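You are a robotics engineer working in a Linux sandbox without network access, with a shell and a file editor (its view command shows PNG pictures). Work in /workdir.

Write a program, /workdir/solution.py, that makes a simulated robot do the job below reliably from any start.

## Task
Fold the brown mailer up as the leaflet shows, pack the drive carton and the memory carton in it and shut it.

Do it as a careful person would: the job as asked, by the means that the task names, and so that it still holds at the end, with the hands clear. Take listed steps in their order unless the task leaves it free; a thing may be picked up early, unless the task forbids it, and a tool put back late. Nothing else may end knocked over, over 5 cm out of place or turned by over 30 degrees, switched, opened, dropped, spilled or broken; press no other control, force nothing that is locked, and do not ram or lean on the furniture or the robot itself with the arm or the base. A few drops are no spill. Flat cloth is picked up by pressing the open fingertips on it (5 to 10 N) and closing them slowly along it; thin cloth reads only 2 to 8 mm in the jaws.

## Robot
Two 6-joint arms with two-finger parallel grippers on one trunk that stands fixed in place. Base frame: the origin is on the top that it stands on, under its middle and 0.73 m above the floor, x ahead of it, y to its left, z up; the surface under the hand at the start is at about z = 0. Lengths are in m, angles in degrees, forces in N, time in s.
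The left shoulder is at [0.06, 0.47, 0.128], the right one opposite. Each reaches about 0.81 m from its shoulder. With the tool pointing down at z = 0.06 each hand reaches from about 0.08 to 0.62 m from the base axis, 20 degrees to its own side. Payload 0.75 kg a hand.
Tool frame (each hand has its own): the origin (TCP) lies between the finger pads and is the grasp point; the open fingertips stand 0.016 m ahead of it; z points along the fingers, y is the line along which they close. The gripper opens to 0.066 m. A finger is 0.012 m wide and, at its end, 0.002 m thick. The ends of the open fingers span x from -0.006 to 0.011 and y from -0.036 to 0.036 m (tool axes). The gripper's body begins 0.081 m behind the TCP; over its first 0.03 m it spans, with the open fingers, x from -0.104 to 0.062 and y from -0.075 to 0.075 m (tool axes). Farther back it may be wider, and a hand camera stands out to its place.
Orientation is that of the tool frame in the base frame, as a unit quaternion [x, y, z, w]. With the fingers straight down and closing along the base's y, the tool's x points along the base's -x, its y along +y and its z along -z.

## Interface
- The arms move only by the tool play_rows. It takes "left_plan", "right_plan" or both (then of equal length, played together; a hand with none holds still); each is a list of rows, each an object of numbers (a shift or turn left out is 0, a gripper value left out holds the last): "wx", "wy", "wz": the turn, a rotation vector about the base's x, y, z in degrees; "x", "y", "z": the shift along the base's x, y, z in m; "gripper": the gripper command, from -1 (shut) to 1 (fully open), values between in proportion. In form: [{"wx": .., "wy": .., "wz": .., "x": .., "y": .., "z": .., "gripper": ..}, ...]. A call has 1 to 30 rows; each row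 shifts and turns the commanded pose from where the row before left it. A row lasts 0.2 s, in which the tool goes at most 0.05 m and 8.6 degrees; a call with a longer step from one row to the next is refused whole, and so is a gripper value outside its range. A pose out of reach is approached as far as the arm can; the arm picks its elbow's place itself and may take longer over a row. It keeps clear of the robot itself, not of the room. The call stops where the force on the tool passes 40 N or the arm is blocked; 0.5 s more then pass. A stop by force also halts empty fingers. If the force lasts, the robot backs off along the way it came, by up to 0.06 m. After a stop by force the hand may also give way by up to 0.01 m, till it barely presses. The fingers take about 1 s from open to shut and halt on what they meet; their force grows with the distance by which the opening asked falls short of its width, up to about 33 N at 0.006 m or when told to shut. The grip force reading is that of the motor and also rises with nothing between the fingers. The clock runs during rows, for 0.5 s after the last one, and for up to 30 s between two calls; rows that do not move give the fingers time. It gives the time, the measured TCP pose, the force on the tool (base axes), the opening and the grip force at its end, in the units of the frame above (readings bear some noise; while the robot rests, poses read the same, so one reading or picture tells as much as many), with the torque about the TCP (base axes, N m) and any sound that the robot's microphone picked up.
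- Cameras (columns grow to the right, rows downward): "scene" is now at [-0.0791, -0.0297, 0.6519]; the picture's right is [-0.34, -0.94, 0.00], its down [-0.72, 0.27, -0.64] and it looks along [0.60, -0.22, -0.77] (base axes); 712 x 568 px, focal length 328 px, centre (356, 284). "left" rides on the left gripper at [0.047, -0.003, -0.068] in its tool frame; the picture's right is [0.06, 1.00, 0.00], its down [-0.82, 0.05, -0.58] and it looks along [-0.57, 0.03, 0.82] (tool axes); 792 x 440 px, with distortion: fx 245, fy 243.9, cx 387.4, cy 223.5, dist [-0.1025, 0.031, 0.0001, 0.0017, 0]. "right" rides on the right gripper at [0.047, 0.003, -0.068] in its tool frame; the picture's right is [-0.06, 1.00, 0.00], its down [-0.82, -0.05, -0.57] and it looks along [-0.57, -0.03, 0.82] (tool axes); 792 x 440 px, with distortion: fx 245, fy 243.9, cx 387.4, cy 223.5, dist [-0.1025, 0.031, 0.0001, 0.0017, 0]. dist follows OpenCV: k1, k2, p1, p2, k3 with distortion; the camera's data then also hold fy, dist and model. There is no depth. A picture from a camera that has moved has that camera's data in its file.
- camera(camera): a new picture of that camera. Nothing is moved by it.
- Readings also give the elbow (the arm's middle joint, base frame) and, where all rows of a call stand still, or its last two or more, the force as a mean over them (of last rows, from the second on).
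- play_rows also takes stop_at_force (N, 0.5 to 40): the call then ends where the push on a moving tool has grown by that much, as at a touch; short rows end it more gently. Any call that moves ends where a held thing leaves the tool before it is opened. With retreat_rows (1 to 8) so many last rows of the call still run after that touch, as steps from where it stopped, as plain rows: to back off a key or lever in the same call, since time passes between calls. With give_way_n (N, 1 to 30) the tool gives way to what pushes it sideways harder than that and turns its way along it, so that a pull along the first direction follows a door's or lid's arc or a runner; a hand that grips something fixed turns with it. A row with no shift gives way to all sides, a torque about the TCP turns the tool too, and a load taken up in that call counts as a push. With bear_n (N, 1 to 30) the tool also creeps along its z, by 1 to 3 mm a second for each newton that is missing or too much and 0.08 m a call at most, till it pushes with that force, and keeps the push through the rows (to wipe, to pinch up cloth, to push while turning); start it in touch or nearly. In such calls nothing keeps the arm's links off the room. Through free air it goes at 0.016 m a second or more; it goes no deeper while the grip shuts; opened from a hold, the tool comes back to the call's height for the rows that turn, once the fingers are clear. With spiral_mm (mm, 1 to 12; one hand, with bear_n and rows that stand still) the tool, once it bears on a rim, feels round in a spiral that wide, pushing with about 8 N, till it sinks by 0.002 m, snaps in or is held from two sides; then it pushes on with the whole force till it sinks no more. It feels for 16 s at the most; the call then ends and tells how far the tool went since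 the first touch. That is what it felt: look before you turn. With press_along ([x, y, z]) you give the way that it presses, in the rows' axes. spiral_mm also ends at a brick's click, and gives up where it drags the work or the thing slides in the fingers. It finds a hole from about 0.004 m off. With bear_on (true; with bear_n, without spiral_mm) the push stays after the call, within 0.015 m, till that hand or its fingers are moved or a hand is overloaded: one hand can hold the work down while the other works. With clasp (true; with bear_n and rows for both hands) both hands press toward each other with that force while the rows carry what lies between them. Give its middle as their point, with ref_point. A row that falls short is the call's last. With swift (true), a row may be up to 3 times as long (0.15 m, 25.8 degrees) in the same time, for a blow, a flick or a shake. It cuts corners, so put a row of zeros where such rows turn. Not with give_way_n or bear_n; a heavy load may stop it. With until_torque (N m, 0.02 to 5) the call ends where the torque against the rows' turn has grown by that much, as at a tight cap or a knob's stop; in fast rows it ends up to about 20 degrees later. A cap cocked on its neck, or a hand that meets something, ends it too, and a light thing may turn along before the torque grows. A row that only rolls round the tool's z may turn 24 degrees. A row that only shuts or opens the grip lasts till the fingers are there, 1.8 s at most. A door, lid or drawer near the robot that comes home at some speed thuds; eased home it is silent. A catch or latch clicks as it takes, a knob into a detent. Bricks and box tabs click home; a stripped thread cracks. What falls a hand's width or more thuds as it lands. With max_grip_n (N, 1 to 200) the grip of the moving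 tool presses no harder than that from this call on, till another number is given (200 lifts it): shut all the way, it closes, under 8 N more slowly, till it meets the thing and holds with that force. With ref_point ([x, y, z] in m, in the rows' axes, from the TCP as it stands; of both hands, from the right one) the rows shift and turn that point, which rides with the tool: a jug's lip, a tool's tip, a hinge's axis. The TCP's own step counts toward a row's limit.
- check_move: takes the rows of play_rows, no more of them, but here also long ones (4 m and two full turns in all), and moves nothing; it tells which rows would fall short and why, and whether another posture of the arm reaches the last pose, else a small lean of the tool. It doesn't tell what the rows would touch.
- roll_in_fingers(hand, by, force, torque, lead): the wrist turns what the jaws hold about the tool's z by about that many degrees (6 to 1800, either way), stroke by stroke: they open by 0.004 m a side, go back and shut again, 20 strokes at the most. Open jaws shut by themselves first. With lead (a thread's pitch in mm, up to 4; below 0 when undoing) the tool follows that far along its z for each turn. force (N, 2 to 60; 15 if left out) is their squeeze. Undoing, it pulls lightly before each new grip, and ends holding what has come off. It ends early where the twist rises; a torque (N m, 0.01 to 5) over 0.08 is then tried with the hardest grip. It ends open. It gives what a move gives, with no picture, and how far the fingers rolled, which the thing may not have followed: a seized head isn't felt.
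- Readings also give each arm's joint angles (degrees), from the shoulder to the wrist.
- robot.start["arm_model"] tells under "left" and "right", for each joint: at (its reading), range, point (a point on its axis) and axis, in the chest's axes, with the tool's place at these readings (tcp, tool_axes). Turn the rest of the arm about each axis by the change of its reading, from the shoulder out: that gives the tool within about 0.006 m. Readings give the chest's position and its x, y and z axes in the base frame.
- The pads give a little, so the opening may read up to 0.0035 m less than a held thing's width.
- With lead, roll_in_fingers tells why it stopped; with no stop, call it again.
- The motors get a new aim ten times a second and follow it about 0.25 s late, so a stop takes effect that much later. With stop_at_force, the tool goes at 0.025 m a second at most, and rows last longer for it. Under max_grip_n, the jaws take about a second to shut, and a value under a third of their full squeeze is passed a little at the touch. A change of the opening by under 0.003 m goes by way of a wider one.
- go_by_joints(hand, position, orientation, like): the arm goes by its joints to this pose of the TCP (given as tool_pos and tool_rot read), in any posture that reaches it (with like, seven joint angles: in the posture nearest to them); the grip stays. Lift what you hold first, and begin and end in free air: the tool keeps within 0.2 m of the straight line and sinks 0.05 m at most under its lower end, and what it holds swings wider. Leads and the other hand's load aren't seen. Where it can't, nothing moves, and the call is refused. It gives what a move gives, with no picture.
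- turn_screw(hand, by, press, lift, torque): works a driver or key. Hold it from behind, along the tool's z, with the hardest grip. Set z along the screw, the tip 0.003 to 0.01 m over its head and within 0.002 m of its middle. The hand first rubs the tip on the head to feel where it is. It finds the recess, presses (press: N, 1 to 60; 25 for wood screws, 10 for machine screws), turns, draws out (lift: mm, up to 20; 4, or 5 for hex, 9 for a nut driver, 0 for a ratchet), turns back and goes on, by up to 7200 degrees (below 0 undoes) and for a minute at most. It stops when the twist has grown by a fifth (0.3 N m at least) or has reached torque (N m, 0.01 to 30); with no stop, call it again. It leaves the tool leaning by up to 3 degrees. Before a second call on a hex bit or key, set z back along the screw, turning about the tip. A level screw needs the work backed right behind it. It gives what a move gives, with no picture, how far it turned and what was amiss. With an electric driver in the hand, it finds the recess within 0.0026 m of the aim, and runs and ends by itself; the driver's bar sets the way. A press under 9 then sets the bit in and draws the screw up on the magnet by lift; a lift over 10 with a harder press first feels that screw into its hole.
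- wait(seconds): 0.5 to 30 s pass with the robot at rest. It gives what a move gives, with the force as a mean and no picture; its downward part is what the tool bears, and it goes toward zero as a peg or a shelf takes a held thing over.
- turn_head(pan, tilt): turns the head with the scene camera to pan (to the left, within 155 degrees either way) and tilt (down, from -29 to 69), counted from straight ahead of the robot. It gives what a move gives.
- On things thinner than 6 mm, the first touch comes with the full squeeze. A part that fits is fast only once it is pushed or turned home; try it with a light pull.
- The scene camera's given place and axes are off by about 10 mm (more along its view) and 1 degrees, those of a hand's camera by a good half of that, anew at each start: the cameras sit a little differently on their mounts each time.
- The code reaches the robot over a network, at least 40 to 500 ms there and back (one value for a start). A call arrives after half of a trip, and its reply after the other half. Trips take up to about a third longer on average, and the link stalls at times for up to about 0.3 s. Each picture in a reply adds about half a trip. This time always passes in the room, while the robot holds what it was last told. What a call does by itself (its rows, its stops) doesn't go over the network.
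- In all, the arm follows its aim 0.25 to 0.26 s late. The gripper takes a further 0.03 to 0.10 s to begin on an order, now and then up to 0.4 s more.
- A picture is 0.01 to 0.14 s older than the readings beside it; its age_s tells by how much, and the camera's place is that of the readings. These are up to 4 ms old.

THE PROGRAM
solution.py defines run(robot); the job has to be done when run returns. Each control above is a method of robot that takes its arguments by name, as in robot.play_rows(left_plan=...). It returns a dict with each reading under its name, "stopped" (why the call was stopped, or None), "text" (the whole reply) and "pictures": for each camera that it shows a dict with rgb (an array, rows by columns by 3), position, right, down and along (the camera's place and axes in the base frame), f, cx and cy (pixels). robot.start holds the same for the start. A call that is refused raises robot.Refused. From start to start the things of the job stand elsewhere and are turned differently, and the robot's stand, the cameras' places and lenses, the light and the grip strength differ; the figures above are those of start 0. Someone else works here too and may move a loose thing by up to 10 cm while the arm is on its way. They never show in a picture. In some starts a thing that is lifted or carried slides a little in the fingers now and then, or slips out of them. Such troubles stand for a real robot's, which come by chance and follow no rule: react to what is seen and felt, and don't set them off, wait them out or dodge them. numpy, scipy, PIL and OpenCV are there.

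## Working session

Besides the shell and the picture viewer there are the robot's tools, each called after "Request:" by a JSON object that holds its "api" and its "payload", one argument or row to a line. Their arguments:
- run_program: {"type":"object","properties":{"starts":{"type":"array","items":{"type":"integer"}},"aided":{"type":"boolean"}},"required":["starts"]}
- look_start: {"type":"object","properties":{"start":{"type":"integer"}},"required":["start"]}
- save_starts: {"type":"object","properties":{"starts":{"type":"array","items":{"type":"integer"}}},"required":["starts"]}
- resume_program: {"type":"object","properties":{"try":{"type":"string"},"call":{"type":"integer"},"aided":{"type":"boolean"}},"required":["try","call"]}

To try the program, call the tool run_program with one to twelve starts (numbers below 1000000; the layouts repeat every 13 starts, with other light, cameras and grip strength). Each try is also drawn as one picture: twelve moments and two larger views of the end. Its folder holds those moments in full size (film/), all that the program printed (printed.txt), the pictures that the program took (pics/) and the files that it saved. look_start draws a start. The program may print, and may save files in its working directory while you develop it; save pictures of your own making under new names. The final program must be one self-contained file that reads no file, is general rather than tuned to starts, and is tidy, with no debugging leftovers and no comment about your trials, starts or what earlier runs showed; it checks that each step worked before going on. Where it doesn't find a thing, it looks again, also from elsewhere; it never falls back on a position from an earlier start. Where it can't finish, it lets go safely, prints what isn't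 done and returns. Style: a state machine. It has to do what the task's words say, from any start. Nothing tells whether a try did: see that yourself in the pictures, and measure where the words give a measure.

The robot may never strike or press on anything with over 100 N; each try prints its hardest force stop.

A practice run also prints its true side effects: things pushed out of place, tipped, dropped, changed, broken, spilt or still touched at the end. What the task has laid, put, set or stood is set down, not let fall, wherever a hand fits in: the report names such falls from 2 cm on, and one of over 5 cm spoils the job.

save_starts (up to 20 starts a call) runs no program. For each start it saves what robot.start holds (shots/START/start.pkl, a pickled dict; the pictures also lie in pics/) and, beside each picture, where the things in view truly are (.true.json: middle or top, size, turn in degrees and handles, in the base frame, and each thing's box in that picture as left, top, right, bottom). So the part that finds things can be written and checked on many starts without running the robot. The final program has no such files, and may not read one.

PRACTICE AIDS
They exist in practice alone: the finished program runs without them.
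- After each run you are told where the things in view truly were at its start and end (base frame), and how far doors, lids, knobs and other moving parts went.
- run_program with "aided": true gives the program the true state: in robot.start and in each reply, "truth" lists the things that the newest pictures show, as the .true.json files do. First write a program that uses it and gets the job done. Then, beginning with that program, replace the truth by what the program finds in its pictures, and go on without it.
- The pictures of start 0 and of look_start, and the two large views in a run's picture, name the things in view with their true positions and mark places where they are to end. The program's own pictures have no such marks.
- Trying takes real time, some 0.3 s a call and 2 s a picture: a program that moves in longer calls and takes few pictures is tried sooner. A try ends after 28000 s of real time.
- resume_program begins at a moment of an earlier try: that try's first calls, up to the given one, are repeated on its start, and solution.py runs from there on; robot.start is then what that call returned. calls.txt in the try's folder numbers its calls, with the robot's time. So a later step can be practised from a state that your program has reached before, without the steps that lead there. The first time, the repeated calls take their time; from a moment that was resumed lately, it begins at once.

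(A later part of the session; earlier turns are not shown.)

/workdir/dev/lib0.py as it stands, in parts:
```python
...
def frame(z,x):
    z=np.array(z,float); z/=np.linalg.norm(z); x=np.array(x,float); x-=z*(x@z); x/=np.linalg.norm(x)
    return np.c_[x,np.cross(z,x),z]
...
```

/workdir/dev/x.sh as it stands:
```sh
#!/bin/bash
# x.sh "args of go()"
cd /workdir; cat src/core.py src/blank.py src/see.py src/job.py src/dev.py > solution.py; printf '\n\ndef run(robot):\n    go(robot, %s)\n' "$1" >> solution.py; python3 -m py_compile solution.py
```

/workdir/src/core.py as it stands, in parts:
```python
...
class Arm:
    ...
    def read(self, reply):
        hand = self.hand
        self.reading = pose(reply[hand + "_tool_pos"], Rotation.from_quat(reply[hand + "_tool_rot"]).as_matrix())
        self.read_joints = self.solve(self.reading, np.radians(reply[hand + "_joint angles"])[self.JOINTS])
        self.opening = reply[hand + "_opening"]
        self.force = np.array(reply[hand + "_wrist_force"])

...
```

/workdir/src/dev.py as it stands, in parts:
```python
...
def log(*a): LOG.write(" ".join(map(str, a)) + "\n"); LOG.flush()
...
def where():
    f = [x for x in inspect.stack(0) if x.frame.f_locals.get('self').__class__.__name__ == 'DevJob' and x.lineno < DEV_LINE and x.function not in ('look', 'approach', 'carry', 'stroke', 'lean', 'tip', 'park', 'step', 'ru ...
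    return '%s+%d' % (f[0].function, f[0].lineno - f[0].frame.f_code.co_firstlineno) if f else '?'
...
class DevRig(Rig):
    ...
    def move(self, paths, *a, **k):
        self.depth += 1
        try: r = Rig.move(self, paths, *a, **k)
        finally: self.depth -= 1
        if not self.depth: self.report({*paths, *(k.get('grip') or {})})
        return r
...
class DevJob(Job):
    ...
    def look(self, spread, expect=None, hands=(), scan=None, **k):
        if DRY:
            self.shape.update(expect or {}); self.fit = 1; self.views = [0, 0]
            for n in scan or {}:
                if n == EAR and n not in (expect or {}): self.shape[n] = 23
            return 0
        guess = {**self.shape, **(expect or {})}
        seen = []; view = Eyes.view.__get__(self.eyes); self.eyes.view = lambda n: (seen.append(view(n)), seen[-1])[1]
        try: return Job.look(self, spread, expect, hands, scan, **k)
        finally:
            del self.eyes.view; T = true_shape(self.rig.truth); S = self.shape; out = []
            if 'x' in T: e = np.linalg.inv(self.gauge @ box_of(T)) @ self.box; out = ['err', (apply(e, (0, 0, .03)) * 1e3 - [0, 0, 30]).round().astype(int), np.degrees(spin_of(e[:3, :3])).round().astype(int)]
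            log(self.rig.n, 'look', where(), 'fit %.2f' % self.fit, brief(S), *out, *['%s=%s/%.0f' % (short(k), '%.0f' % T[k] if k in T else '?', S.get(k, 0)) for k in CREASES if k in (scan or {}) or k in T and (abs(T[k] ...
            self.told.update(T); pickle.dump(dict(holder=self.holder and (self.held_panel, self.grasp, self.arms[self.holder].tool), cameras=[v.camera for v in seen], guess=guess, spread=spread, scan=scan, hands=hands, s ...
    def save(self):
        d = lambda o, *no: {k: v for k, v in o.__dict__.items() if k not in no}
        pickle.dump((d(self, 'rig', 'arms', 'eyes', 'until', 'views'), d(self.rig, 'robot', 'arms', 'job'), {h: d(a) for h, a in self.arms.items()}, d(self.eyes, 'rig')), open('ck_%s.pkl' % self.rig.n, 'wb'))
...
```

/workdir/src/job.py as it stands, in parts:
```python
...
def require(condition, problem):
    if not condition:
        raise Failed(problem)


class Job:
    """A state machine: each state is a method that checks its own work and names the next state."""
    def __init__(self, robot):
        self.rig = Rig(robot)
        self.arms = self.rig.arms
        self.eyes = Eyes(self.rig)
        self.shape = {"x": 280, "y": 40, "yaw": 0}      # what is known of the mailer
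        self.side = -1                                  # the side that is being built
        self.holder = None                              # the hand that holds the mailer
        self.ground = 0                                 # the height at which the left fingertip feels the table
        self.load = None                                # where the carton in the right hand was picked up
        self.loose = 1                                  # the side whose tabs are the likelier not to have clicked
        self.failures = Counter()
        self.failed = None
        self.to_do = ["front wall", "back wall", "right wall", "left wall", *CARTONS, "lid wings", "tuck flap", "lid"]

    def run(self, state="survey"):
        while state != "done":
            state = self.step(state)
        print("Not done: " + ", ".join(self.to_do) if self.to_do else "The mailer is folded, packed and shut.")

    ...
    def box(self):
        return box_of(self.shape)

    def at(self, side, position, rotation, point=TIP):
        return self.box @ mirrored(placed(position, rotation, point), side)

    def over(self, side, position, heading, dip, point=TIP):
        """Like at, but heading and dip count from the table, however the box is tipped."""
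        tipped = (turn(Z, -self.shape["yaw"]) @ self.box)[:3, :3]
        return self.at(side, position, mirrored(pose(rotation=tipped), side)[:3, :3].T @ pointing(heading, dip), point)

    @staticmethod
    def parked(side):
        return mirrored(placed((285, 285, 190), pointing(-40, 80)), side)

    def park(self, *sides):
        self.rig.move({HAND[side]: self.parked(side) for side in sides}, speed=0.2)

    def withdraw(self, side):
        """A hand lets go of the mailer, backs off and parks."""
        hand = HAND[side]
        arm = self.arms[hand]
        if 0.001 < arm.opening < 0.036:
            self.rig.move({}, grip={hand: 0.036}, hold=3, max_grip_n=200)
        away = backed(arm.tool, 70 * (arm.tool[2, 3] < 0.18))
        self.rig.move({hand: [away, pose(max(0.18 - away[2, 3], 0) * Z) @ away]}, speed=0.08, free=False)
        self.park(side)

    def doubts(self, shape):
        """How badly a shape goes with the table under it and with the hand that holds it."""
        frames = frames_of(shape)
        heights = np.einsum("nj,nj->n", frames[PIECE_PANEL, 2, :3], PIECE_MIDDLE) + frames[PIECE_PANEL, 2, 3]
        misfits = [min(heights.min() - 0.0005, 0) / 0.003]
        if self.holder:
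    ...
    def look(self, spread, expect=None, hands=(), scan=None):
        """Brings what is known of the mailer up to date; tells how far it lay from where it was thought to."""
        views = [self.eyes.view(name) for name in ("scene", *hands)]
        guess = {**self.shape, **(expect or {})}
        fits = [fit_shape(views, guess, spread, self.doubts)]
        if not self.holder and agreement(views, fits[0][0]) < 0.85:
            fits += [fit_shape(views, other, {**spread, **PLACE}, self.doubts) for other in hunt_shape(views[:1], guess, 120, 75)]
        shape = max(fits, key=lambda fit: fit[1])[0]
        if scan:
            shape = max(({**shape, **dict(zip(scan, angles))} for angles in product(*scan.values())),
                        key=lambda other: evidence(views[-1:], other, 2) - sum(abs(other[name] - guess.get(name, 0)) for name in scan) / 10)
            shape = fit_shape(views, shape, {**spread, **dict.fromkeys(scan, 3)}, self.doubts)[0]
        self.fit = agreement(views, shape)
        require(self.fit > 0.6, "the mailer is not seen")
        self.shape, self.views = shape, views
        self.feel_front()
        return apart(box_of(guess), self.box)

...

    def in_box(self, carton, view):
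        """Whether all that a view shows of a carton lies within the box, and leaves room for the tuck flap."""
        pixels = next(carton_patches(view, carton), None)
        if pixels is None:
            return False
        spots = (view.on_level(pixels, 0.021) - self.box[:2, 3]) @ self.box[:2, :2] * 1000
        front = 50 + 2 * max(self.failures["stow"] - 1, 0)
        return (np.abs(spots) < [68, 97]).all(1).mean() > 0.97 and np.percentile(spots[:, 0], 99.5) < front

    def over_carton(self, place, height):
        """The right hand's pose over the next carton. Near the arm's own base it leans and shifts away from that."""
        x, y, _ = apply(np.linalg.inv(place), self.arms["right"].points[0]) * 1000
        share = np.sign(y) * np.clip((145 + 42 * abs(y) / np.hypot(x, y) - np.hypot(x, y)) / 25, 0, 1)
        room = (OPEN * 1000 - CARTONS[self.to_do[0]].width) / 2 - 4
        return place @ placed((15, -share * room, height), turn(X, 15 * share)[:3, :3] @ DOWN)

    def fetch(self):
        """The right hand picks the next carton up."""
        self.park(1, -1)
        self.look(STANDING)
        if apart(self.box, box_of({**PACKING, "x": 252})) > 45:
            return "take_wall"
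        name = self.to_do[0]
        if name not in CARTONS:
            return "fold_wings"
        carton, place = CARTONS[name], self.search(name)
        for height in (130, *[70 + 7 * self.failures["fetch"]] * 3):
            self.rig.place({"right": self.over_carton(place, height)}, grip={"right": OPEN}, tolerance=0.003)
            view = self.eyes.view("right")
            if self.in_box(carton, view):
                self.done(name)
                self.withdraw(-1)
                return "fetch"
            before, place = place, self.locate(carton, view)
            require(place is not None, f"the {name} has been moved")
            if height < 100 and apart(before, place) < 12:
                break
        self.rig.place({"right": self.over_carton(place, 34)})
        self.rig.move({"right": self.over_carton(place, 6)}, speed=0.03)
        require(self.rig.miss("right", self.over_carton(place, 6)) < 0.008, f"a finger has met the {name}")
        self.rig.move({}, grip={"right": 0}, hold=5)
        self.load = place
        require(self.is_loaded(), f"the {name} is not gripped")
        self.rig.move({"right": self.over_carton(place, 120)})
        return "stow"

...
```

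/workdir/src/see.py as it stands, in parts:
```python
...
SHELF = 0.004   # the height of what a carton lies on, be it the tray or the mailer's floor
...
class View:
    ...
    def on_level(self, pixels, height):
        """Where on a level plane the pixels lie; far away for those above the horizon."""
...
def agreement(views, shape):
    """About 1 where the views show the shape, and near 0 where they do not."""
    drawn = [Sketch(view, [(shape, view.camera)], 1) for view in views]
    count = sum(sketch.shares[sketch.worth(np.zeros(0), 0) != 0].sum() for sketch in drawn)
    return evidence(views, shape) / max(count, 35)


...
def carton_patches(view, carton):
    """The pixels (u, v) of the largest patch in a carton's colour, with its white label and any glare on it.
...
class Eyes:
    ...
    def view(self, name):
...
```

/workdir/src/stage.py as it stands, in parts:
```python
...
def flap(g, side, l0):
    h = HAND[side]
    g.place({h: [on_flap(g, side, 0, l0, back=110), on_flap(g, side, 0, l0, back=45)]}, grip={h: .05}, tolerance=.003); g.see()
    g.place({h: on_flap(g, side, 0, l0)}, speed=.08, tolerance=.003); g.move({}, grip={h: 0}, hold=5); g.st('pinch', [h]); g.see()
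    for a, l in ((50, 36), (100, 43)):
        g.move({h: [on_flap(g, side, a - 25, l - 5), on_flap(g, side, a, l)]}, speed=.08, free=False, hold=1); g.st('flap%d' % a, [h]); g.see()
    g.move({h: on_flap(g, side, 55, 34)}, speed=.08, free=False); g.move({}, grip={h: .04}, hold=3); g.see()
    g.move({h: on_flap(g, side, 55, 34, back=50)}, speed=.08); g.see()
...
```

```bash
cd /workdir; grep -n "" runs/102_start84/log.txt | sed -n '/== fetch clock 517/,+32p' | cut -c1-200; cat runs/102_start84/printed.txt; ls runs/102_start84 runs/102_start84/pics | tr '\n' ' ' | cut -c1-3500; sed -n 262,316p src/see.py
```

```text
210:257 == fetch clock 517
211:258 mv fetch+2 L[-15 289 190] e[-1  0  0] F[-8  6 -7] o54.4 R[  86 -273  190] e[0 0 0] F[4 4 4] o66.0
212:259 look fetch+3 fit 1.29 (248 -2 y-10.1 t0 l0 r0) err [0 0 0] [0 0 0]
213:264 mv fetch+11 R[  86 -354  136] e[1 1 2] F[ 1 -1 -5] o66.0
214:266 mv fetch+11 R[  84 -357   79] e[-1 -2 -2] F[ 0 -1  6] o66.0
215:268 mv fetch+21 R[  85 -356   39] e[0 0 1] F[ 2 -1  6] o66.0
216:269 mv fetch+22 R[  85 -355   10] e[-1  1  0] F[0 0 7] o66.0
217:270 mv fetch+24 R[  84 -355    9] e[-1  0 -1] F[-3 -2  5] o44.2
218:271 mv fetch+27 R[  89 -356  126] e[4 0 2] F[ 4  1 -8] o44.2
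219:271 == stow clock 534
220:272 mv stow+5 R[  40 -151  124] e[ 0 -1 -1] F[ -4 -13  -4] o44.2
221:276 mv stow+7 R[ 16 -39  79] e[ 1 -4 -3] F[ 4 17 -3] o44.2
222:277    carton mem [  4 -39  82   1   2]
223:277 look stow+7 fit 1.23 (248 -2 y-10.1 t0 l0 r0) err [0 0 0] [0 0 0]
224:278 mv stow+9 R[ 16 -34  51] e[1 1 6] F[1 2 6] o44.2
225:279 mv stow+10 R[ 13 -35  28] e[-1  0  0] F[1 1 6] o44.2
226:280 mv stow+11 R[  3 -35   8] e[0 0 0] F[1 4 8] o44.2
227:281 mv stow+12 R[  3 -36   5] e[ 0 -1 -3] F[-1 -9  2] o51.9
228:282 mv stow+14 R[ 31 -32 108] e[ 1  3 -2] F[ 0  2 -8] o51.9
229:283    carton mem [ -9 -34  12   1   0]
230:283 look stow+15 fit 1.26 (248 -2 y-10.2 t0 l0 r0) err [0 0 0] [0 0 0]
231:285 mv stow+17 R[  39 -171  152] e[-1 -1  2] F[ 4 15  3] o51.9
232:285 == fetch clock 556
233:286 mv fetch+2 L[-16 291 187] e[-2  2 -3] F[12 -4  5] o54.4 R[  84 -273  191] e[-3  0  1] F[ 8 11  3] o51.9
234:287 look fetch+3 fit 1.28 (248 -2 y-10.1 t0 l0 r0) err [0 0 0] [0 0 0]
235:287 == fold_wings clock 558
236:288 look fold_wings+5 fit 1.28 (248 -2 y-10.1 t0 l0 r0) err [0 0 0] [0 0 0]
237:289 mv fold_wings+6 L[-57 126 183] e[ 1  0 -1] F[2 1 6] o39.3 R[ -56 -126  183] e[ 2 -1  0] F[ 0 -1  5] o40.1
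238:290 look fold_wings+6 fit 1.24 (248 -2 y-10.1 t0 l0 r0) err [0 0 0] [0 0 0]
239:291 mv fold_wings+8 L[-59 118 138] e[-1  0 -2] F[ 3 -1  6] o39.3 R[ -58 -117  139] e[1 1 0] F[2 1 6] o40.1
240:292 mv fold_wings+9 L[-59 118 137] e[-1  0 -3] F[-1  0  7] o1.6/32 R[ -58 -116  137] e[ 0  2 -2] F[1 1 8] o1.9/32
241:293 mv fold_wings+12 L[-40  87 141] e[ 3  2 -1] F[-5 22 -6] o2.0/32 R[-40 -85 143] e[ 3 -1  1] F[ -4 -22  -5] o2.0/32
242:294 mv fold_wings+14 L[16 88 91] e[ 0  2 -1] F[-17  19   2] o2.2/32 R[ 18 -87  90] e[ 2 -1 -1] F[-16 -22   2] o1.6/32
fetch: a hand does not get where it should: stopped in row 2 (right hand): the force on the tool passed its limit at 51 N
The mailer is folded, packed and shut.
runs/102_start84: calls.txt ck_0.pkl ck_110.pkl ck_114.pkl ck_135.pkl ck_146.pkl ck_159.pkl ck_163.pkl ck_168.pkl ck_190.pkl ck_195.pkl ck_200.pkl ck_218.pkl ck_235.pkl ck_25.pkl ck_252.pkl ck_257.pkl ck_271.pkl ck_285.pkl ck_287.pkl ck_295.pkl ck_301.pkl ck_31.pkl ck_313.pkl ck_329.pkl ck_44.pkl ck_59.pkl ck_69.pkl ck_85.pkl ck_99.pkl film film.png log.txt look_025.pkl look_027.pkl look_030.pkl look_038.pkl look_044.pkl look_046.pkl look_059.pkl look_064.pkl look_069.pkl look_071.pkl look_085.pkl look_098.pkl look_103.pkl look_107.pkl look_110.pkl look_114.pkl look_120.pkl look_122.pkl look_125.pkl look_131.pkl look_144.pkl look_146.pkl look_158.pkl look_163.pkl look_168.pkl look_176.pkl look_178.pkl look_180.pkl look_186.pkl look_192.pkl look_195.pkl look_200.pkl look_202.pkl look_224.pkl look_233.pkl look_237.pkl look_257.pkl look_259.pkl look_277.pkl look_283.pkl look_287.pkl look_288.pkl look_290.pkl look_295.pkl look_301.pkl look_313.pkl look_329.pkl look_337.pkl pics printed.txt solution.py  runs/102_start84/pics: 000_left.json 000_left.png 000_right.json 000_right.png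 000_scene.json 000_scene.png 006_scene.json 006_scene.png 009_left.json 009_left.png 010_right.json 010_right.png 012_left.json 012_left.png 014_right.json 014_right.png 017_left.json 017_left.png 018_right.json 018_right.png 020_left.json 020_left.png 021_right.json 021_right.png 024_left.json 024_left.png 025_right.json 025_right.png 028_left.json 028_left.png 029_right.json 029_right.png 031_scene.json 031_scene.png 033_scene.json 033_scene.png 037_scene.json 037_scene.png 047_scene.json 047_scene.png 053_scene.json 053_scene.png 054_left.json 054_left.png 057_scene.json 057_scene.png 073_scene.json 073_scene.png 079_scene.json 079_scene.png 085_scene.json 085_scene.png 087_scene.json 087_scene.png 104_scene.json 104_scene.png 118_scene.json 118_scene.png 119_right.json 119_right.png 125_scene.json 125_scene.png 129_scene.json 129_scene.png 132_scene.json 132_scene.png 136_scene.json 136_scene.png 143_scene.json 143_scene.png 145_scene.json 145_scene.png 148_scene.json 148_scene.png 154_scene.json 154_scene.png 168_scene.json 168_scene.png 170_scene.json 170_scene.png 182_scene.json 182_scene.png 183_left.json 183_left.png 188_scene.json 188_scene.png 193_scene.json 193_scene.png 201_scene.json 201_scene.png 203_scene.json 203_scene.png 205_scene.json 205_scene.png 211_scene.json 211_scene.png 217_scene.json 217_scene.png 220_scene.json 220_scene.png 225_scene.json 225_scene.png 227_scene.json 227_scene.png 228_scene.json 228_scene.png 231_right.json 231_right.png 236_right.json 236_right.png 250_scene.json 250_scene.png 259_scene.json 259_scene.png 260_right.json 260_right.png 263_scene.json 263_scene.png 264_scene.json 264_scene.png 266_right.json 266_right.png 271_right.json 271_right.png 283_scene.json 283_scene.png 285_scene.json 285_scene.png 286_scene.json 286_scene.png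 291_right.json 291_right.png 293_right.json 293_right.png 303_scene.json 303_scene.png 309_scene.json 309_scene.png 310_right.json 310_right.png 313_scene.json 313_scene.png 314_scene.json 314_scene.png 316_scene.json 316_scene.png 321_scene.json 321_scene.png 327_scene.json 327_scene.png 339_scene.json 339_scene.png 355_scene.json 355_scene.png 356_left.json 356_left.png 363_scene.json 363_scene.png 364_left.json 364_left.png 
        white = (value > min(brightness * np.percentile(value, 85), 235)) & (tinted | (saturation < pale))
        _, patches = cv2.connectedComponents(cv2.morphologyEx(colour | white, cv2.MORPH_CLOSE, np.ones((5, 5))))
        counts = np.bincount(patches[v, u][near], minlength=1)
        if counts.max() > 40:
            yield np.argwhere(patches == counts.argmax())[:, ::-1] + 0.0


def fit_carton(view, carton, pixels):
    """How far (mm) the outline of a patch is from that of a carton lying flat, and that carton's x, y and yaw."""
    top, eye = SHELF + carton.height / 1000, view.camera[:3, 3]
    points = view.on_level(pixels, top) * 1000
    ways = np.transpose(cos_sin(np.arange(0, 360, 7.5)))
    inner = (np.abs(pixels - np.divide(view.rgb.shape[1::-1], 2)) < np.divide(view.rgb.shape[1::-1], 2) - 3).all(1)
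    ways = ways[inner[(points @ ways.T).argmax(0)]]         # where the picture's border does not cut the outline
    reach = (points @ ways.T).max(0)
    corners = np.array([(x, y, 0) for x in (-0.5, 0.5) for y in (-0.5, 0.5)]) * [carton.length, carton.width, 0]

    def misses(place):
        upper = apply(turn(Z, place[2]), corners)[:, :2] + place[:2]
        lower = upper + (1000 * eye[:2] - upper) * (top - SHELF) / (eye[2] - SHELF)
        return (np.r_[upper, lower] @ ways.T).max(0) - reach

    if len(ways) < 24:
        return np.inf, None
    middle, size, yaw = cv2.minAreaRect(np.float32(points))
    fit = least_squares(misses, (*middle, yaw + 90 * (size[1] > size[0])), loss="soft_l1")
    return np.abs(fit.fun).mean(), fit.x


def find_carton(view, carton):
    """The frame of a carton's foot, x along it; None if the view does not show it lying flat."""
    misfit, place = min((fit_carton(view, carton, pixels) for pixels in carton_patches(view, carton)),
                        key=lambda fit: fit[0], default=(np.inf, None))
    if misfit > 2 + 2500 * view.camera[2, 3] / view.picture["f"]:
        return None
    return pose(SHELF * Z) @ on_table(*place[:2] / 1000, place[2])


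def nudge(values, shift, degrees):
    """A small move, from six values that count so many mm and degrees."""
    return pose(values[:3] * shift / 1000, spin(np.radians(values[3:6] * degrees)))


def fingertip_corners(views):
    """Pixels of the two corners of each open fingertip."""
    light = np.median([view.rgb.max(2) for view in views], 0).astype(np.float32)
    light = cv2.resize(light, None, fx=4, fy=4)[400:1040, 800:2340]
    dark = np.uint8(light < np.mean(np.percentile(light, [10, 70])))
    fingers = sorted(cv2.findContours(dark, cv2.RETR_EXTERNAL, cv2.CHAIN_APPROX_NONE)[0], key=cv2.contourArea)[-2:]
    if len(fingers) < 2:
        raise Failed("the fingertips do not show in the hand's pictures")
    corners = []
    for finger, inward in zip(sorted(fingers, key=lambda finger: finger[:, 0, 0].mean()), (1, -1)):
        finger = finger[:, 0] + [800, 400]
        corners += [finger[np.argmax(finger @ [0.45 * inward, -1])], finger[np.argmax(finger @ [inward, 0.1])]]
```

```bash
cd /workdir; python3 - <<'E'
from PIL import Image
d='runs/102_start84/pics/'
n=['266_right','271_right','283_scene','291_right']
im=[Image.open(d+x+'.png').convert('RGB') for x in n]
W=Image.new('RGB',(1584,880))
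for i,x in enumerate(im):
    if x.width==712: x=x.crop((250,120,712,400)).resize((726,440))
    W.paste(x,(792*(i%2),440*(i//2)))
W.save('/tmp/a.png')
E
grep -n "" runs/102_start91/log.txt | sed -n '/== fetch/,/== fold_wings/p' | cut -c1-170 | head -70
```

```text
177:204 == fetch clock 443
178:205 mv fetch+2 L[-17 289 190] e[3 1 0] F[ 0 -1 -8] o54.5 R[  71 -273  193] e[1 2 3] F[ 0  1 -9] o55.1
179:206 look fetch+3 fit 1.27 (259 -2 y-9.0 t0 l0 r0) err [1 0 0] [0 0 1]
180:211 mv fetch+11 R[  39 -276  135] e[1 1 1] F[-5 -9 -6] o65.6
181:216 mv fetch+11 R[  38 -276   76] e[2 0 2] F[-2 -4 -8] o65.6
182:221 mv fetch+21 R[  38 -276   39] e[2 1 1] F[ 0 -2 -7] o65.6
183:222 mv fetch+22 R[  32 -279    9] e[-4 -2 -1] F[1 1 7] o65.6
184:223 mv fetch+24 R[  32 -279    9] e[-4 -2 -1] F[1 0 6] o51.9
185:224 mv fetch+27 R[  42 -275  125] e[6 2 1] F[  1   2 -10] o52.0
186:224 == stow clock 467
187:225 !! stow+5 stopped in row 3 (right hand): the held thing left the tool [] [-2.5  1.9 -1.8] [8.3 9.  2.3]
188:226 mv stow+5 R[  40 -154  123] e[ 0 -4 -2] F[ -5 -12  -4] o0.0
189:PRINT stow: the drive carton has slipped out
190:226 == recover clock 470
191:227 mv withdraw+7 L[-20 291 176] e[ 0  2 -7] F[1 2 8] o54.5
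192:228 mv withdraw+8 L[-20 286 191] e[-1 -1  1] F[ 1 -2 -9] o54.5
193:229 mv withdraw+7 R[  41 -155  188] e[ 2 -2 -4] F[ 1  1 -9] o0.0
194:230 mv withdraw+8 R[  68 -275  193] e[-2  1  3] F[7 8 5] o0.0
195:231 look recover+25 fit 1.26 (259 -2 y-9.0 t0 l0 r0) err [1 0 0] [0 0 1]
196:231 == press_tabs clock 476
197:231 == fetch clock 476
198:232 mv fetch+2 L[-21 288 188] e[-2  0 -2] F[ 3 -3  7] o54.5 R[  71 -276  189] e[ 1 -1 -1] F[-1 -2  4] o0.0
199:233 look fetch+3 fit 1.26 (259 -2 y-9.0 t0 l0 r0) err [1 0 0] [0 0 1]
200:235 mv fetch+11 R[  58 -210  134] e[-1 -1  0] F[ -6 -11  -6] o65.5
201:237 mv fetch+11 R[  50 -206   72] e[ 0 -2 -2] F[1 0 7] o65.5
202:240 mv fetch+21 R[  53 -200   37] e[ 1  0 -1] F[ -7 -10   0] o65.5
203:241 mv fetch+22 R[  52 -201   12] e[-1 -1  2] F[ 0  2 15] o65.6
204:242 mv fetch+24 R[  50 -200   12] e[-2  0  2] F[ 0  2 15] o52.8
205:243 mv fetch+27 R[  57 -197  122] e[ 4  3 -2] F[ 1  0 -9] o52.8
206:243 == stow clock 492
207:244 mv stow+5 R[  38 -150  126] e[-2  0  1] F[ -5 -13  -4] o52.8
208:248 mv stow+7 R[14 31 85] e[-1  1  3] F[ -6 -20  -5] o52.7
209:249    carton dri [-3 27 92  2  6]
210:249 look stow+7 fit 1.29 (257 -1 y-7.6 t0 l0 r0) err [ 1 -1  0] [0 0 0]
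211:250 mv stow+7 R[17 30 81] e[ 2  0 -1] F[3 5 6] o52.7
212:251 mv stow+9 R[14 29 43] e[-1 -1 -2] F[2 4 6] o52.7
213:252 mv stow+10 R[13 30 28] e[-1  0  0] F[0 5 5] o52.7
214:253 mv stow+11 R[-9 29  6] e[ 1 -1 -2] F[ 5 10  5] o52.7
215:254 mv stow+12 R[-12  29   5] e[-2 -1 -3] F[1 2 3] o59.4
216:255 mv stow+14 R[ 34  31 116] e[4 1 6] F[ -9 -28  -6] o59.4
217:256    carton dri [-5 25 12  0  0]
218:256 look stow+15 fit 1.30 (235 3 y-4.3 t0 l0 r0) err [ 2 -1  0] [0 0 0]
219:258 mv stow+17 R[  39 -167  154] e[-1  3  4] F[ 5 13  4] o59.4
220:258 == fetch clock 518
221:259 mv fetch+2 L[ 32 284 192] e[ 3 -1  2] F[-8  8 -8] o54.5 R[  71 -283  194] e[-1  1  4] F[9 9 3] o59.4
222:260 look fetch+3 fit 1.31 (235 3 y-4.2 t0 l0 r0) err [ 2 -1  0] [0 0 1]
223:262 mv fetch+11 R[ 126 -339  134] e[ 3 -1  0] F[-11  -5  -4] o65.8
224:266 mv fetch+11 R[ 123 -340   72] e[-2 -1 -2] F[8 5 0] o65.8
225:271 mv fetch+21 R[ 124 -342   36] e[-2 -3 -2] F[10  4 -2] o65.8
226:272 mv fetch+22 R[ 125 -339   12] e[-1  0  2] F[3 1 7] o65.8
227:273 mv fetch+24 R[ 124 -338   10] e[-2  1  0] F[0 0 7] o44.2
228:274 mv fetch+27 R[ 131 -338  128] e[5 1 4] F[ 0  1 -7] o44.2
229:274 == stow clock 536
230:275 mv stow+5 R[  36 -150  121] e[-4  0 -4] F[ -6 -13  -5] o44.2
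231:279 mv stow+7 R[ 14 -37  78] e[-1 -2 -4] F[ 4 13  2] o44.2
232:280    carton mem [  1 -39  80   1   1]
233:280 look stow+7 fit 1.27 (235 4 y-4.2 t0 l0 r0) err [ 2 -1  0] [0 0 0]
234:281 mv stow+9 R[ 15 -36  43] e[ 0 -1 -2] F[1 3 6] o44.2
235:282 mv stow+10 R[ 14 -36  27] e[ 0 -1 -1] F[2 3 5] o44.2
236:283 mv stow+11 R[  3 -34   9] e[0 1 1] F[1 4 8] o44.2
237:284 mv stow+12 R[  1 -36   5] e[-2 -1 -3] F[-2 -5  3] o51.7
238:285 mv stow+14 R[ 34 -33 112] e[4 2 2] F[ 0  0 -8] o51.7
239:286    carton mem [-10 -36  12   1   0]
240:286 look stow+15 fit 1.28 (235 3 y-4.2 t0 l0 r0) err [ 2 -1  0] [0 0 0]
241:288 mv stow+17 R[  38 -169  154] e[-2  1  4] F[ 6 14  3] o51.7
242:288 == fetch clock 558
243:289 mv fetch+2 L[ 28 286 187] e[-2  1 -3] F[ 9 -9  5] o54.5 R[  71 -282  194] e[-1  2  4] F[9 9 4] o51.7
244:290 look fetch+3 fit 1.31 (235 4 y-4.2 t0 l0 r0) err [ 2 -1  0] [0 0 1]
245:290 == fold_wings clock 559
```

View /tmp/a.png

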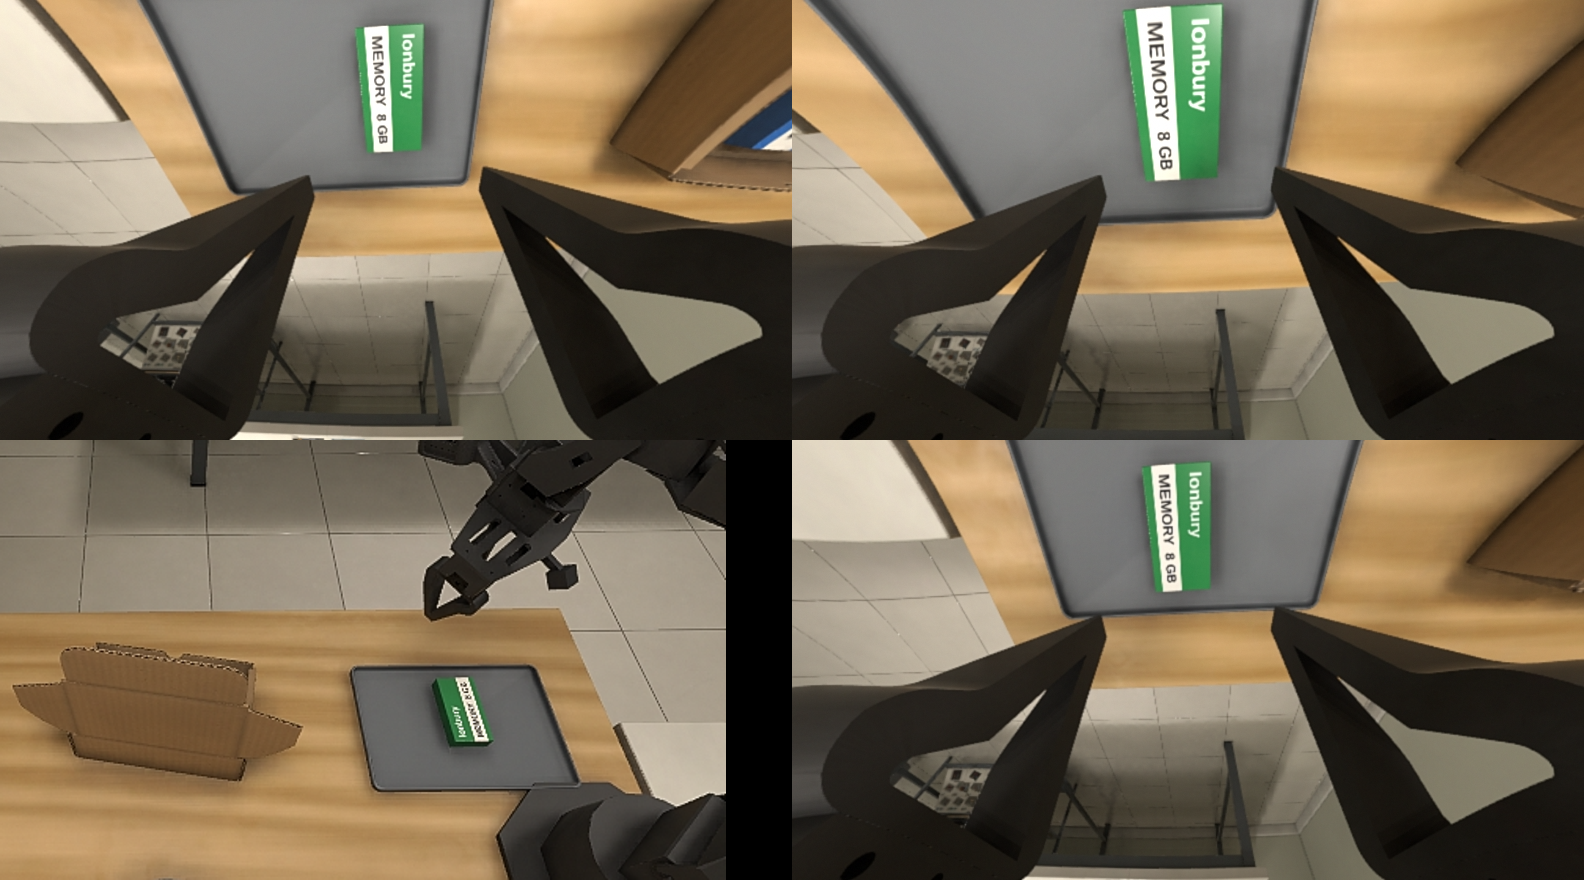

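```bash
cd /workdir; cp src/job.py dev/job_102.py; python3 - <<'E'
import re
p='src/job.py'; s=open(p).read()
def sub(a,b):
    global s
    assert s.count(a)==1,(s.count(a),a)
    s=s.replace(a,b)
sub('''        self.holder = None                              # the hand that holds the mailer
''','''        self.views = []                                 # the pictures that this was last drawn from
        self.holder = None                              # the hand that holds the mailer,
        self.held_panel = self.grasp = None             # by which panel and where on it,
        self.sink = 0                                   # and how many mm into the table it aims
''')
sub('''        self.failures = Counter()
        self.failed = None
''','''        self.failures = Counter()                       # how often each state has failed
        self.failed = None                              # the state that failed last
''')
sub('''    def run(self, state="survey"):
        while''','''    def run(self, state="survey"):
        while''')
sub('''        self.fit = agreement(views, shape)
        require(self.fit > 0.6, "the mailer is not seen")
''','''        require(agreement(views, shape) > 0.6, "the mailer is not seen")
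''')
sub('''    def in_box(self, carton, view):
        """Whether all that a view shows of a carton lies within the box, and leaves room for the tuck flap."""
        pixels = next(carton_patches(view, carton), None)
        if pixels is None:
            return False
        spots = (view.on_level(pixels, 0.021) - self.box[:2, 3]) @ self.box[:2, :2] * 1000
        front = 50 + 2 * max(self.failures["stow"] - 1, 0)
        return (np.abs(spots) < [68, 97]).all(1).mean() > 0.97 and np.percentile(spots[:, 0], 99.5) < front
''','''    @staticmethod
    def share_within(carton, view, frame, low, high):
        """How much of what a view shows of a carton lies within a rectangle of a frame."""
        pixels = next(carton_patches(view, carton), None)
        if pixels is None:
            return 0
        spots = (view.on_level(pixels, SHELF + carton.height / 1000) - frame[:2, 3]) @ frame[:2, :2] * 1000
        return ((spots > low) & (spots < high)).all(1).mean()

    def in_box(self, carton, view):
        """Whether a carton lies within the box, and leaves room for the tuck flap."""
        front = 50 + 2 * max(self.failures["stow"] - 1, 0)
        return (self.share_within(carton, view, self.box, (-68, -97), (68, 97)) > 0.97
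                and self.share_within(carton, view, self.box, (-200, -200), (front, 200)) > 0.995)
''')
sub('''        self.rig.move({"right": self.over_carton(place, 6)}, speed=0.03)
''','''        outline = np.array([carton.length, carton.width]) / 2 + (10, 6)
        require(self.share_within(carton, self.eyes.view("right"), place, -outline, outline) > 0.9, f"the {name} has been moved")
        self.rig.move({"right": self.over_carton(place, 6)}, speed=0.03, again=0)
''')
open(p,'w').write(s)
p='src/dev.py'; s=open(p).read()
sub("self.shape.update(expect or {}); self.fit = 1; self.views = [0, 0]","self.shape.update(expect or {}); self.views = [0, 0]")
sub("'fit %.2f' % self.fit,","'fit %.2f' % (agreement(seen, S) if seen else 0),")
sub('''    def save(self):
''','''    def share_within(self, carton, view, frame, low, high):
        v = 1 if DRY else Job.share_within(carton, view, frame, low, high); log(self.rig.n, '   share', where(), '%.3f' % v); return v
    def save(self):
''')
open(p,'w').write(s)
E
cat > dev/final.sh <<'E'
#!/bin/bash
cd /workdir; cat src/core.py src/blank.py src/see.py src/job.py > solution.py; printf '\n\ndef run(robot):\n    Job(robot).run()\n' >> solution.py; python3 -m py_compile solution.py
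E
chmod +x dev/final.sh; dev/x.sh ""; GAP=.015 python3 dev/dry.py | tail -12; dev/final.sh; python3 -m pyflakes solution.py; wc solution.py; cat dev/dry.py | head -60
```

```text
150 WARN fetch+29 right elbow 524
151 WARN stow+5 right elbow 518
160 WARN fold_wings+6 left elbow 498 right elbow 503
163 WARN fold_wings+12 gap 8 L.d405/R.d405 row 6/25
164 WARN fold_wings+14 gap 14 L.rail/R.rail row 5/15
177 WARN tuck_flap+7 right post 17 right post 18 right post 23
178 WARN tuck_flap+7 right post 13 right post 16 right post 17 right post 18 right post 23
182 WARN tuck_flap+18 r.rail/Flap r.rail/Lid
183 WARN tuck_flap+19 r.rail/Flap
185 WARN tuck_flap+21 r.rail/Flap
PRINT The mailer is folded, packed and shut.

 1574 10035 86034 solution.py
#!/usr/bin/env python3
"""dry run of solution.py on a perfect robot: reach, wrist singularity, hand clearance"""
import sys,os,pickle,glob,numpy as np
from scipy.spatial.transform import Rotation as Rot
os.makedirs('/tmp/dry',exist_ok=True); os.chdir('/tmp/dry'); sys.path.insert(0,'/workdir')
import solution as S
def hull(op):
    h=op/2
    parts=[]
    for s in (-1,1):
        parts.append(np.array([(x,s*y,z) for z,xs,ys in ((.016,(-.003,.009),(h,h+.002)),(-.06,(-.028,.028),(h,h+.034))) for x in xs for y in ys]))
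    box=lambda xs,ys,zs: np.array([(x,y,z) for x in xs for y in ys for z in zs])
    parts+=[box((-.02,.02),(-.075,.075),(-.072,-.108)),np.array([(x,y,z) for z,xs in ((-.08,(-.104,-.07)),(-.135,(-.135,-.07))) for x in xs for y in (-.023,.023)]),box((.03,.062),(-.012,.012),(-.06,-.09)),box((-.035,.035),(-.035,.035),(-.108,-.26))]
    return parts
def cloud(op):
    u=np.linspace(0,1,5); W=np.array([[a*b*c for a in (1-i,i) for b in (1-j,j) for c in (1-k,k)] for i in u for j in u for k in u])
    return np.concatenate([W@p for p in hull(op)])
from scipy.spatial import cKDTree
PN=['f-','f+','rail','d405','cam','wrist']
import cv2
G=[(i,(x/1e3,y/1e3,.0015)) for i,p in enumerate(S.PANELS.values()) for x in range(-294,123,5) for y in range(-230,231,5) if cv2.pointPolygonTest(np.float32(p[3]),(x,y),False)>=0]
GP=np.array([g[0] for g in G]); GX=np.array([g[1] for g in G])
class Dry:
    Refused=RuntimeError
    def __init__(s): s.start=pickle.load(open('/workdir/shots/8/start.pkl','rb')); s.rig=None
    def __getattr__(s,n): return lambda **a: dict(text='',stopped=None,pictures={a.get('camera'):None})
def call(self,name,**a):
    self.n+=1
    if name=='play_rows':
        rows={h:a.get(h+'_plan') for h in S.HANDS}; n=max(len(r or []) for r in rows.values()); pitch={}; extra=set(); Fr=S.frames_of(self.job.shape); tree=cKDTree(np.einsum('nij,nj->ni',Fr[GP,:3,:3],GX)+Fr[GP,:3,3]); gap=1; low={}; elb={}
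        for h in S.HANDS:
            arm=self.arms[h]
            if not hasattr(arm,'sim'): arm.sim=arm.reading.copy()
        for i in range(n):
            C={}
            for h in S.HANDS:
                arm=self.arms[h]
                if rows[h]:
                    r=rows[h][i]; g=lambda *k: np.array([r.get(x,0.) for x in k])
                    arm.sim=S.pose(arm.sim[:3,3]+g('x','y','z'),S.spin(np.radians(g('wx','wy','wz')))@arm.sim[:3,:3])
                    if 'gripper' in r: arm.opening=(r['gripper']+1)/2*.066
                    arm.read_joints=arm.solve(arm.sim,arm.read_joints); arm.reading=arm.chain(arm.read_joints)[0]
                    pitch[h]=min(pitch.get(h,999),abs(np.degrees(arm.read_joints[4])))
                q=arm.read_joints; ey=abs(S.apply(S.turn(arm.axes[0],np.degrees(q[0]-arm.zero[0]),arm.points[0])@S.turn(arm.axes[1],np.degrees(q[1]-arm.zero[1]),arm.points[1]),arm.points[2])[1])*1e3
                if rows[h]: elb[h]=max(elb.get(h,0),ey)
                C[h]=S.apply(arm.tool,cloud(arm.opening)); low[h]=min(low.get(h,1),C[h][250:,2].min())
            if self.job.holder: self.arms[self.job.holder].force=np.array([0,0,1.2*self.job.sink])
            for h in S.HANDS:
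                if rows[h]:
                    dp=(np.hypot(C[h][:,0],C[h][:,1])-.03).min()
                    if dp<.025: extra.add('%s post %.0f'%(h,dp*1e3))
                    if self.job.state in ('fold_ears','raise_side','roll_inner','press_tabs','fetch','stow','fold_wings','turn_box','grip_flap','tuck_flap','press_lid','grip_front') and h!=self.job.holder or S.where().startswith('park'):
                        d,j=tree.query(C[h][250:]); k=d.argmin()
                        if d[k]<.007: extra.add('%s.%s/%s'%(h[0],PN[2+k//125],S.short(list(S.PANELS)[GP[j[k]]])))
            d,j=cKDTree(C['left']).query(C['right']); k=d.argmin()
            if d[k]<gap: gap=d[k]; who='L.%s/R.%s row %d/%d'%(PN[j[k]//125],PN[k//125],i,n)
        w=sorted(extra)
        for h in pitch:
            arm=self.arms[h]; q=np.degrees(arm.read_joints); m=np.minimum(q-np.degrees(arm.range[:,0]),np.degrees(arm.range[:,1])-q)
            if elb[h]>497: w.append('%s elbow %.0f'%(h,elb[h]))
python3.13: No module named pyflakes
```

Request:
{"api": "run_program", "payload": {
  "starts": [92,93,94,95,96,97,98,99,100,101],
  "aided": false
}}

```text
start 92: the program ran to its end; ended at 655 s after 306 calls; force stops 0; side effects: none; picture: runs/103_start92/film.png
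truly, at the start (base frame, m): brown mailer middle [0.221, 0.018, 0.002], turned 58.0 degrees; drive carton middle [0.23, -0.295, 0.013], turned -134.0 degrees; brown mailer inside top [0.218, 0.02, 0.003], turned 58.0 degrees; memory carton middle [0.302, -0.365, 0.013], turned -134.0 degrees; brown mailer front wall middle [0.298, -0.03, 0.002], turned to 0.0 degrees (shut 90.0, open 0.0); brown mailer right front ear middle [0.361, 0.074, 0.002], turned to -0.0 degrees (shut 90.0, open 0.0); brown mailer right outer wall middle [0.29, 0.128, 0.002], turned to -0.0 degrees (shut 90.0, open 0.0); brown mailer left front ear middle [0.232, -0.132, 0.002], turned to -0.0 degrees (shut 90.0, open 0.0); brown mailer right wall top middle [0.309, 0.158, 0.002], turned to 0.0 degrees (shut 90.0, open 0.0); brown mailer back wall middle [0.144, 0.067, 0.002], turned to -0.0 degrees (shut 90.0, open 0.0); order tray middle [0.266, -0.33, 0.006], turned -134.0 degrees; brown mailer left outer wall middle [0.152, -0.092, 0.002], turned to -0.0 degrees (shut 90.0, open 0.0); brown mailer right back ear middle [0.21, 0.168, 0.002], turned to 0.0 degrees (shut 90.0, open 0.0); brown mailer right inner wall middle [0.327, 0.187, 0.002], turned to 0.0 degrees (shut 90.0, open 0.0); brown mailer left wall top middle [0.133, -0.121, 0.002], turned to 0.0 degrees (shut 90.0, open 0.0); brown mailer left back ear middle [0.081, -0.037, 0.002], turned to 0.0 degrees (shut 90.0, open 0.0)
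truly, at the end (base frame, m): brown mailer middle [0.245, 0.004, 0.002], turned 78.0 degrees; order tray middle [0.27, -0.333, 0.006], turned -136.0 degrees; brown mailer right wall top middle [0.264, 0.098, 0.065], turned to 80.2 degrees (shut 90.0, open 0.0); brown mailer right outer wall middle [0.265, 0.101, 0.033], turned to 89.6 degrees (shut 90.0, open 0.0); brown mailer left wall top middle [0.226, -0.089, 0.065], turned to 80.7 degrees (shut 90.0, open 0.0); brown mailer right inner wall middle [0.264, 0.094, 0.035], turned to 99.1 degrees (shut 90.0, open 0.0); brown mailer right front ear middle [0.3, 0.09, 0.035], turned to 89.7 degrees (shut 90.0, open 0.0); brown mailer left front ear middle [0.261, -0.096, 0.035], turned to 89.8 degrees (shut 90.0, open 0.0); brown mailer left outer wall middle [0.225, -0.092, 0.033], turned to 89.6 degrees (shut 90.0, open 0.0); brown mailer left inner wall middle [0.226, -0.085, 0.035], turned to 98.6 degrees (shut 90.0, open 0.0); brown mailer lid middle [0.241, 0.005, 0.062], turned to 95.0 degrees (shut 90.0, open 0.0); brown mailer front wall middle [0.306, -0.008, 0.033], turned to 83.3 degrees (shut 90.0, open 0.0); brown mailer back wall middle [0.186, 0.017, 0.033], turned to 87.3 degrees (shut 90.0, open 0.0); brown mailer tuck flap middle [0.298, -0.007, 0.032], turned to 84.0 degrees (shut 90.0, open 0.0)
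truly, parts that move: brown mailer front wall turns from 90 (shut) to 0 (open) degrees: 0 at the start, 0 to 89.5 on the way, 83.3 at the end; brown mailer right front ear turns from 90 (shut) to 0 (open) degrees: -0 at the start, -0 to 150.3 on the way, 89.7 at the end; brown mailer right outer wall turns from 90 (shut) to 0 (open) degrees: -0 at the start, -4.9 to 90.4 on the way, 89.6 at the end; brown mailer left front ear turns from 90 (shut) to 0 (open) degrees: -0 at the start, -1.4 to 163.9 on the way, 89.8 at the end; brown mailer right wall top turns from 90 (shut) to 0 (open) degrees: 0 at the start, 0 to 89.3 on the way, 80.2 at the end; brown mailer back wall turns from 90 (shut) to 0 (open) degrees: -0 at the start, -0 to 127.9 on the way, 87.3 at the end; brown mailer left outer wall turns from 90 (shut) to 0 (open) degrees: -0 at the start, -2 to 90.4 on the way, 89.6 at the end; brown mailer right back ear turns from 90 (shut) to 0 (open) degrees: 0 at the start, 0 to 167.6 on the way, 89.5 at the end
The mailer is folded, packed and shut.

start 93: the program ran to its end; ended at 651 s after 319 calls; force stops 0; side effects: none; picture: runs/103_start93/film.png
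truly, at the start (base frame, m): brown mailer middle [0.324, 0.054, 0.002], turned 74.0 degrees; drive carton middle [0.316, -0.419, 0.013], turned 103.0 degrees; brown mailer inside top [0.32, 0.056, 0.003], turned 74.0 degrees; memory carton middle [0.218, -0.441, 0.013], turned 103.0 degrees; brown mailer left outer wall middle [0.288, -0.071, 0.002], turned to -0.0 degrees (shut 90.0, open 0.0); brown mailer left back ear middle [0.205, -0.038, 0.002], turned to 0.0 degrees (shut 90.0, open 0.0); brown mailer left wall top middle [0.279, -0.104, 0.002], turned to 0.0 degrees (shut 90.0, open 0.0); brown mailer back wall middle [0.236, 0.079, 0.002], turned to -0.0 degrees (shut 90.0, open 0.0); brown mailer left front ear middle [0.376, -0.086, 0.002], turned to -0.0 degrees (shut 90.0, open 0.0); brown mailer left inner wall middle [0.269, -0.137, 0.002], turned to 0.0 degrees (shut 90.0, open 0.0); brown mailer front wall middle [0.41, 0.03, 0.002], turned to 0.0 degrees (shut 90.0, open 0.0); brown mailer left lid wing middle [0.12, -0.002, 0.002], turned to 0.0 degrees (shut 90.0, open 0.0); brown mailer lid middle [0.151, 0.104, 0.002], turned to -0.0 degrees (shut 90.0, open 0.0); brown mailer right outer wall middle [0.359, 0.18, 0.002], turned to -0.0 degrees (shut 90.0, open 0.0); brown mailer right back ear middle [0.271, 0.195, 0.002], turned to 0.0 degrees (shut 90.0, open 0.0); brown mailer right front ear middle [0.443, 0.147, 0.002], turned to -0.0 degrees (shut 90.0, open 0.0)
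truly, at the end (base frame, m): brown mailer middle [0.253, -0.001, 0.002], turned 77.0 degrees; brown mailer right wall top middle [0.275, 0.091, 0.065], turned to 80.8 degrees (shut 90.0, open 0.0); brown mailer left wall top middle [0.231, -0.094, 0.065], turned to 82.2 degrees (shut 90.0, open 0.0); brown mailer right outer wall middle [0.276, 0.095, 0.033], turned to 89.6 degrees (shut 90.0, open 0.0); order tray middle [0.26, -0.431, 0.006], turned 103.0 degrees; brown mailer right inner wall middle [0.274, 0.088, 0.035], turned to 98.5 degrees (shut 90.0, open 0.0); brown mailer left front ear middle [0.266, -0.102, 0.035], turned to 89.8 degrees (shut 90.0, open 0.0); brown mailer right front ear middle [0.31, 0.083, 0.035], turned to 89.6 degrees (shut 90.0, open 0.0); brown mailer left outer wall middle [0.23, -0.097, 0.033], turned to 89.6 degrees (shut 90.0, open 0.0); brown mailer left inner wall middle [0.232, -0.09, 0.034], turned to 97.1 degrees (shut 90.0, open 0.0); brown mailer lid middle [0.248, 0.0, 0.062], turned to 95.0 degrees (shut 90.0, open 0.0); brown mailer front wall middle [0.314, -0.016, 0.033], turned to 83.4 degrees (shut 90.0, open 0.0); brown mailer tuck flap middle [0.306, -0.014, 0.032], turned to 84.0 degrees (shut 90.0, open 0.0); brown mailer back wall middle [0.194, 0.013, 0.033], turned to 87.3 degrees (shut 90.0, open 0.0)
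truly, parts that move: brown mailer left outer wall turns from 90 (shut) to 0 (open) degrees: -0 at the start, -0.3 to 90.4 on the way, 89.6 at the end; brown mailer left back ear turns from 90 (shut) to 0 (open) degrees: 0 at the start, 0 to 147.9 on the way, 89.5 at the end; brown mailer left wall top turns from 90 (shut) to 0 (open) degrees: 0 at the start, 0 to 99.3 on the way, 82.2 at the end; brown mailer back wall turns from 90 (shut) to 0 (open) degrees: -0 at the start, -0 to 129.3 on the way, 87.3 at the end; brown mailer left front ear turns from 90 (shut) to 0 (open) degrees: -0 at the start, -0 to 164.2 on the way, 89.8 at the end; brown mailer left inner wall turns from 90 (shut) to 0 (open) degrees: 0 at the start, 0 to 108 on the way, 97.1 at the end; brown mailer front wall turns from 90 (shut) to 0 (open) degrees: 0 at the start, 0 to 89.8 on the way, 83.4 at the end; brown mailer left lid wing turns from 90 (shut) to 0 (open) degrees: 0 at the start, -0.5 to 93.9 on the way, 89 at the end
The mailer is folded, packed and shut.

start 94: the program ran to its end; ended at 791 s after 331 calls; force stops 0; side effects: none; picture: runs/103_start94/film.png
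truly, at the start (base frame, m): brown mailer middle [0.349, 0.031, 0.002], turned 109.0 degrees; drive carton middle [0.272, -0.437, 0.013], turned 27.0 degrees; brown mailer inside top [0.345, 0.029, 0.003], turned 109.0 degrees; memory carton middle [0.228, -0.347, 0.013], turned 27.0 degrees; brown mailer right inner wall middle [0.285, 0.219, 0.002], turned to 0.0 degrees (shut 90.0, open 0.0); order tray middle [0.25, -0.392, 0.006], turned 27.0 degrees; brown mailer right front ear middle [0.395, 0.174, 0.002], turned to -0.0 degrees (shut 90.0, open 0.0); brown mailer right wall top middle [0.296, 0.187, 0.002], turned to 0.0 degrees (shut 90.0, open 0.0); brown mailer left inner wall middle [0.412, -0.158, 0.002], turned to 0.0 degrees (shut 90.0, open 0.0); brown mailer right outer wall middle [0.307, 0.154, 0.002], turned to -0.0 degrees (shut 90.0, open 0.0); brown mailer left back ear middle [0.303, -0.113, 0.002], turned to 0.0 degrees (shut 90.0, open 0.0); brown mailer left wall top middle [0.402, -0.126, 0.002], turned to 0.0 degrees (shut 90.0, open 0.0); brown mailer left lid wing middle [0.213, -0.131, 0.002], turned to 0.0 degrees (shut 90.0, open 0.0); brown mailer left outer wall middle [0.39, -0.092, 0.002], turned to -0.0 degrees (shut 90.0, open 0.0); brown mailer right back ear middle [0.226, 0.117, 0.002], turned to 0.0 degrees (shut 90.0, open 0.0)
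truly, at the end (base frame, m): brown mailer middle [0.258, 0.007, 0.002], turned 79.0 degrees; brown mailer right wall top middle [0.277, 0.101, 0.065], turned to 79.8 degrees (shut 90.0, open 0.0); order tray middle [0.25, -0.392, 0.006], turned 27.0 degrees; brown mailer left wall top middle [0.239, -0.086, 0.065], turned to 80.6 degrees (shut 90.0, open 0.0); brown mailer right outer wall middle [0.277, 0.104, 0.033], turned to 89.6 degrees (shut 90.0, open 0.0); brown mailer right inner wall middle [0.276, 0.097, 0.035], turned to 99.5 degrees (shut 90.0, open 0.0); brown mailer right front ear middle [0.313, 0.093, 0.035], turned to 89.8 degrees (shut 90.0, open 0.0); brown mailer left front ear middle [0.275, -0.093, 0.035], turned to 89.9 degrees (shut 90.0, open 0.0); brown mailer left outer wall middle [0.238, -0.089, 0.033], turned to 89.6 degrees (shut 90.0, open 0.0); brown mailer left inner wall middle [0.24, -0.082, 0.035], turned to 98.6 degrees (shut 90.0, open 0.0); brown mailer lid middle [0.255, 0.008, 0.062], turned to 93.3 degrees (shut 90.0, open 0.0); brown mailer front wall middle [0.319, -0.005, 0.033], turned to 83.3 degrees (shut 90.0, open 0.0); brown mailer tuck flap middle [0.312, -0.004, 0.032], turned to 85.9 degrees (shut 90.0, open 0.0); brown mailer back wall middle [0.2, 0.019, 0.033], turned to 89.0 degrees (shut 90.0, open 0.0)
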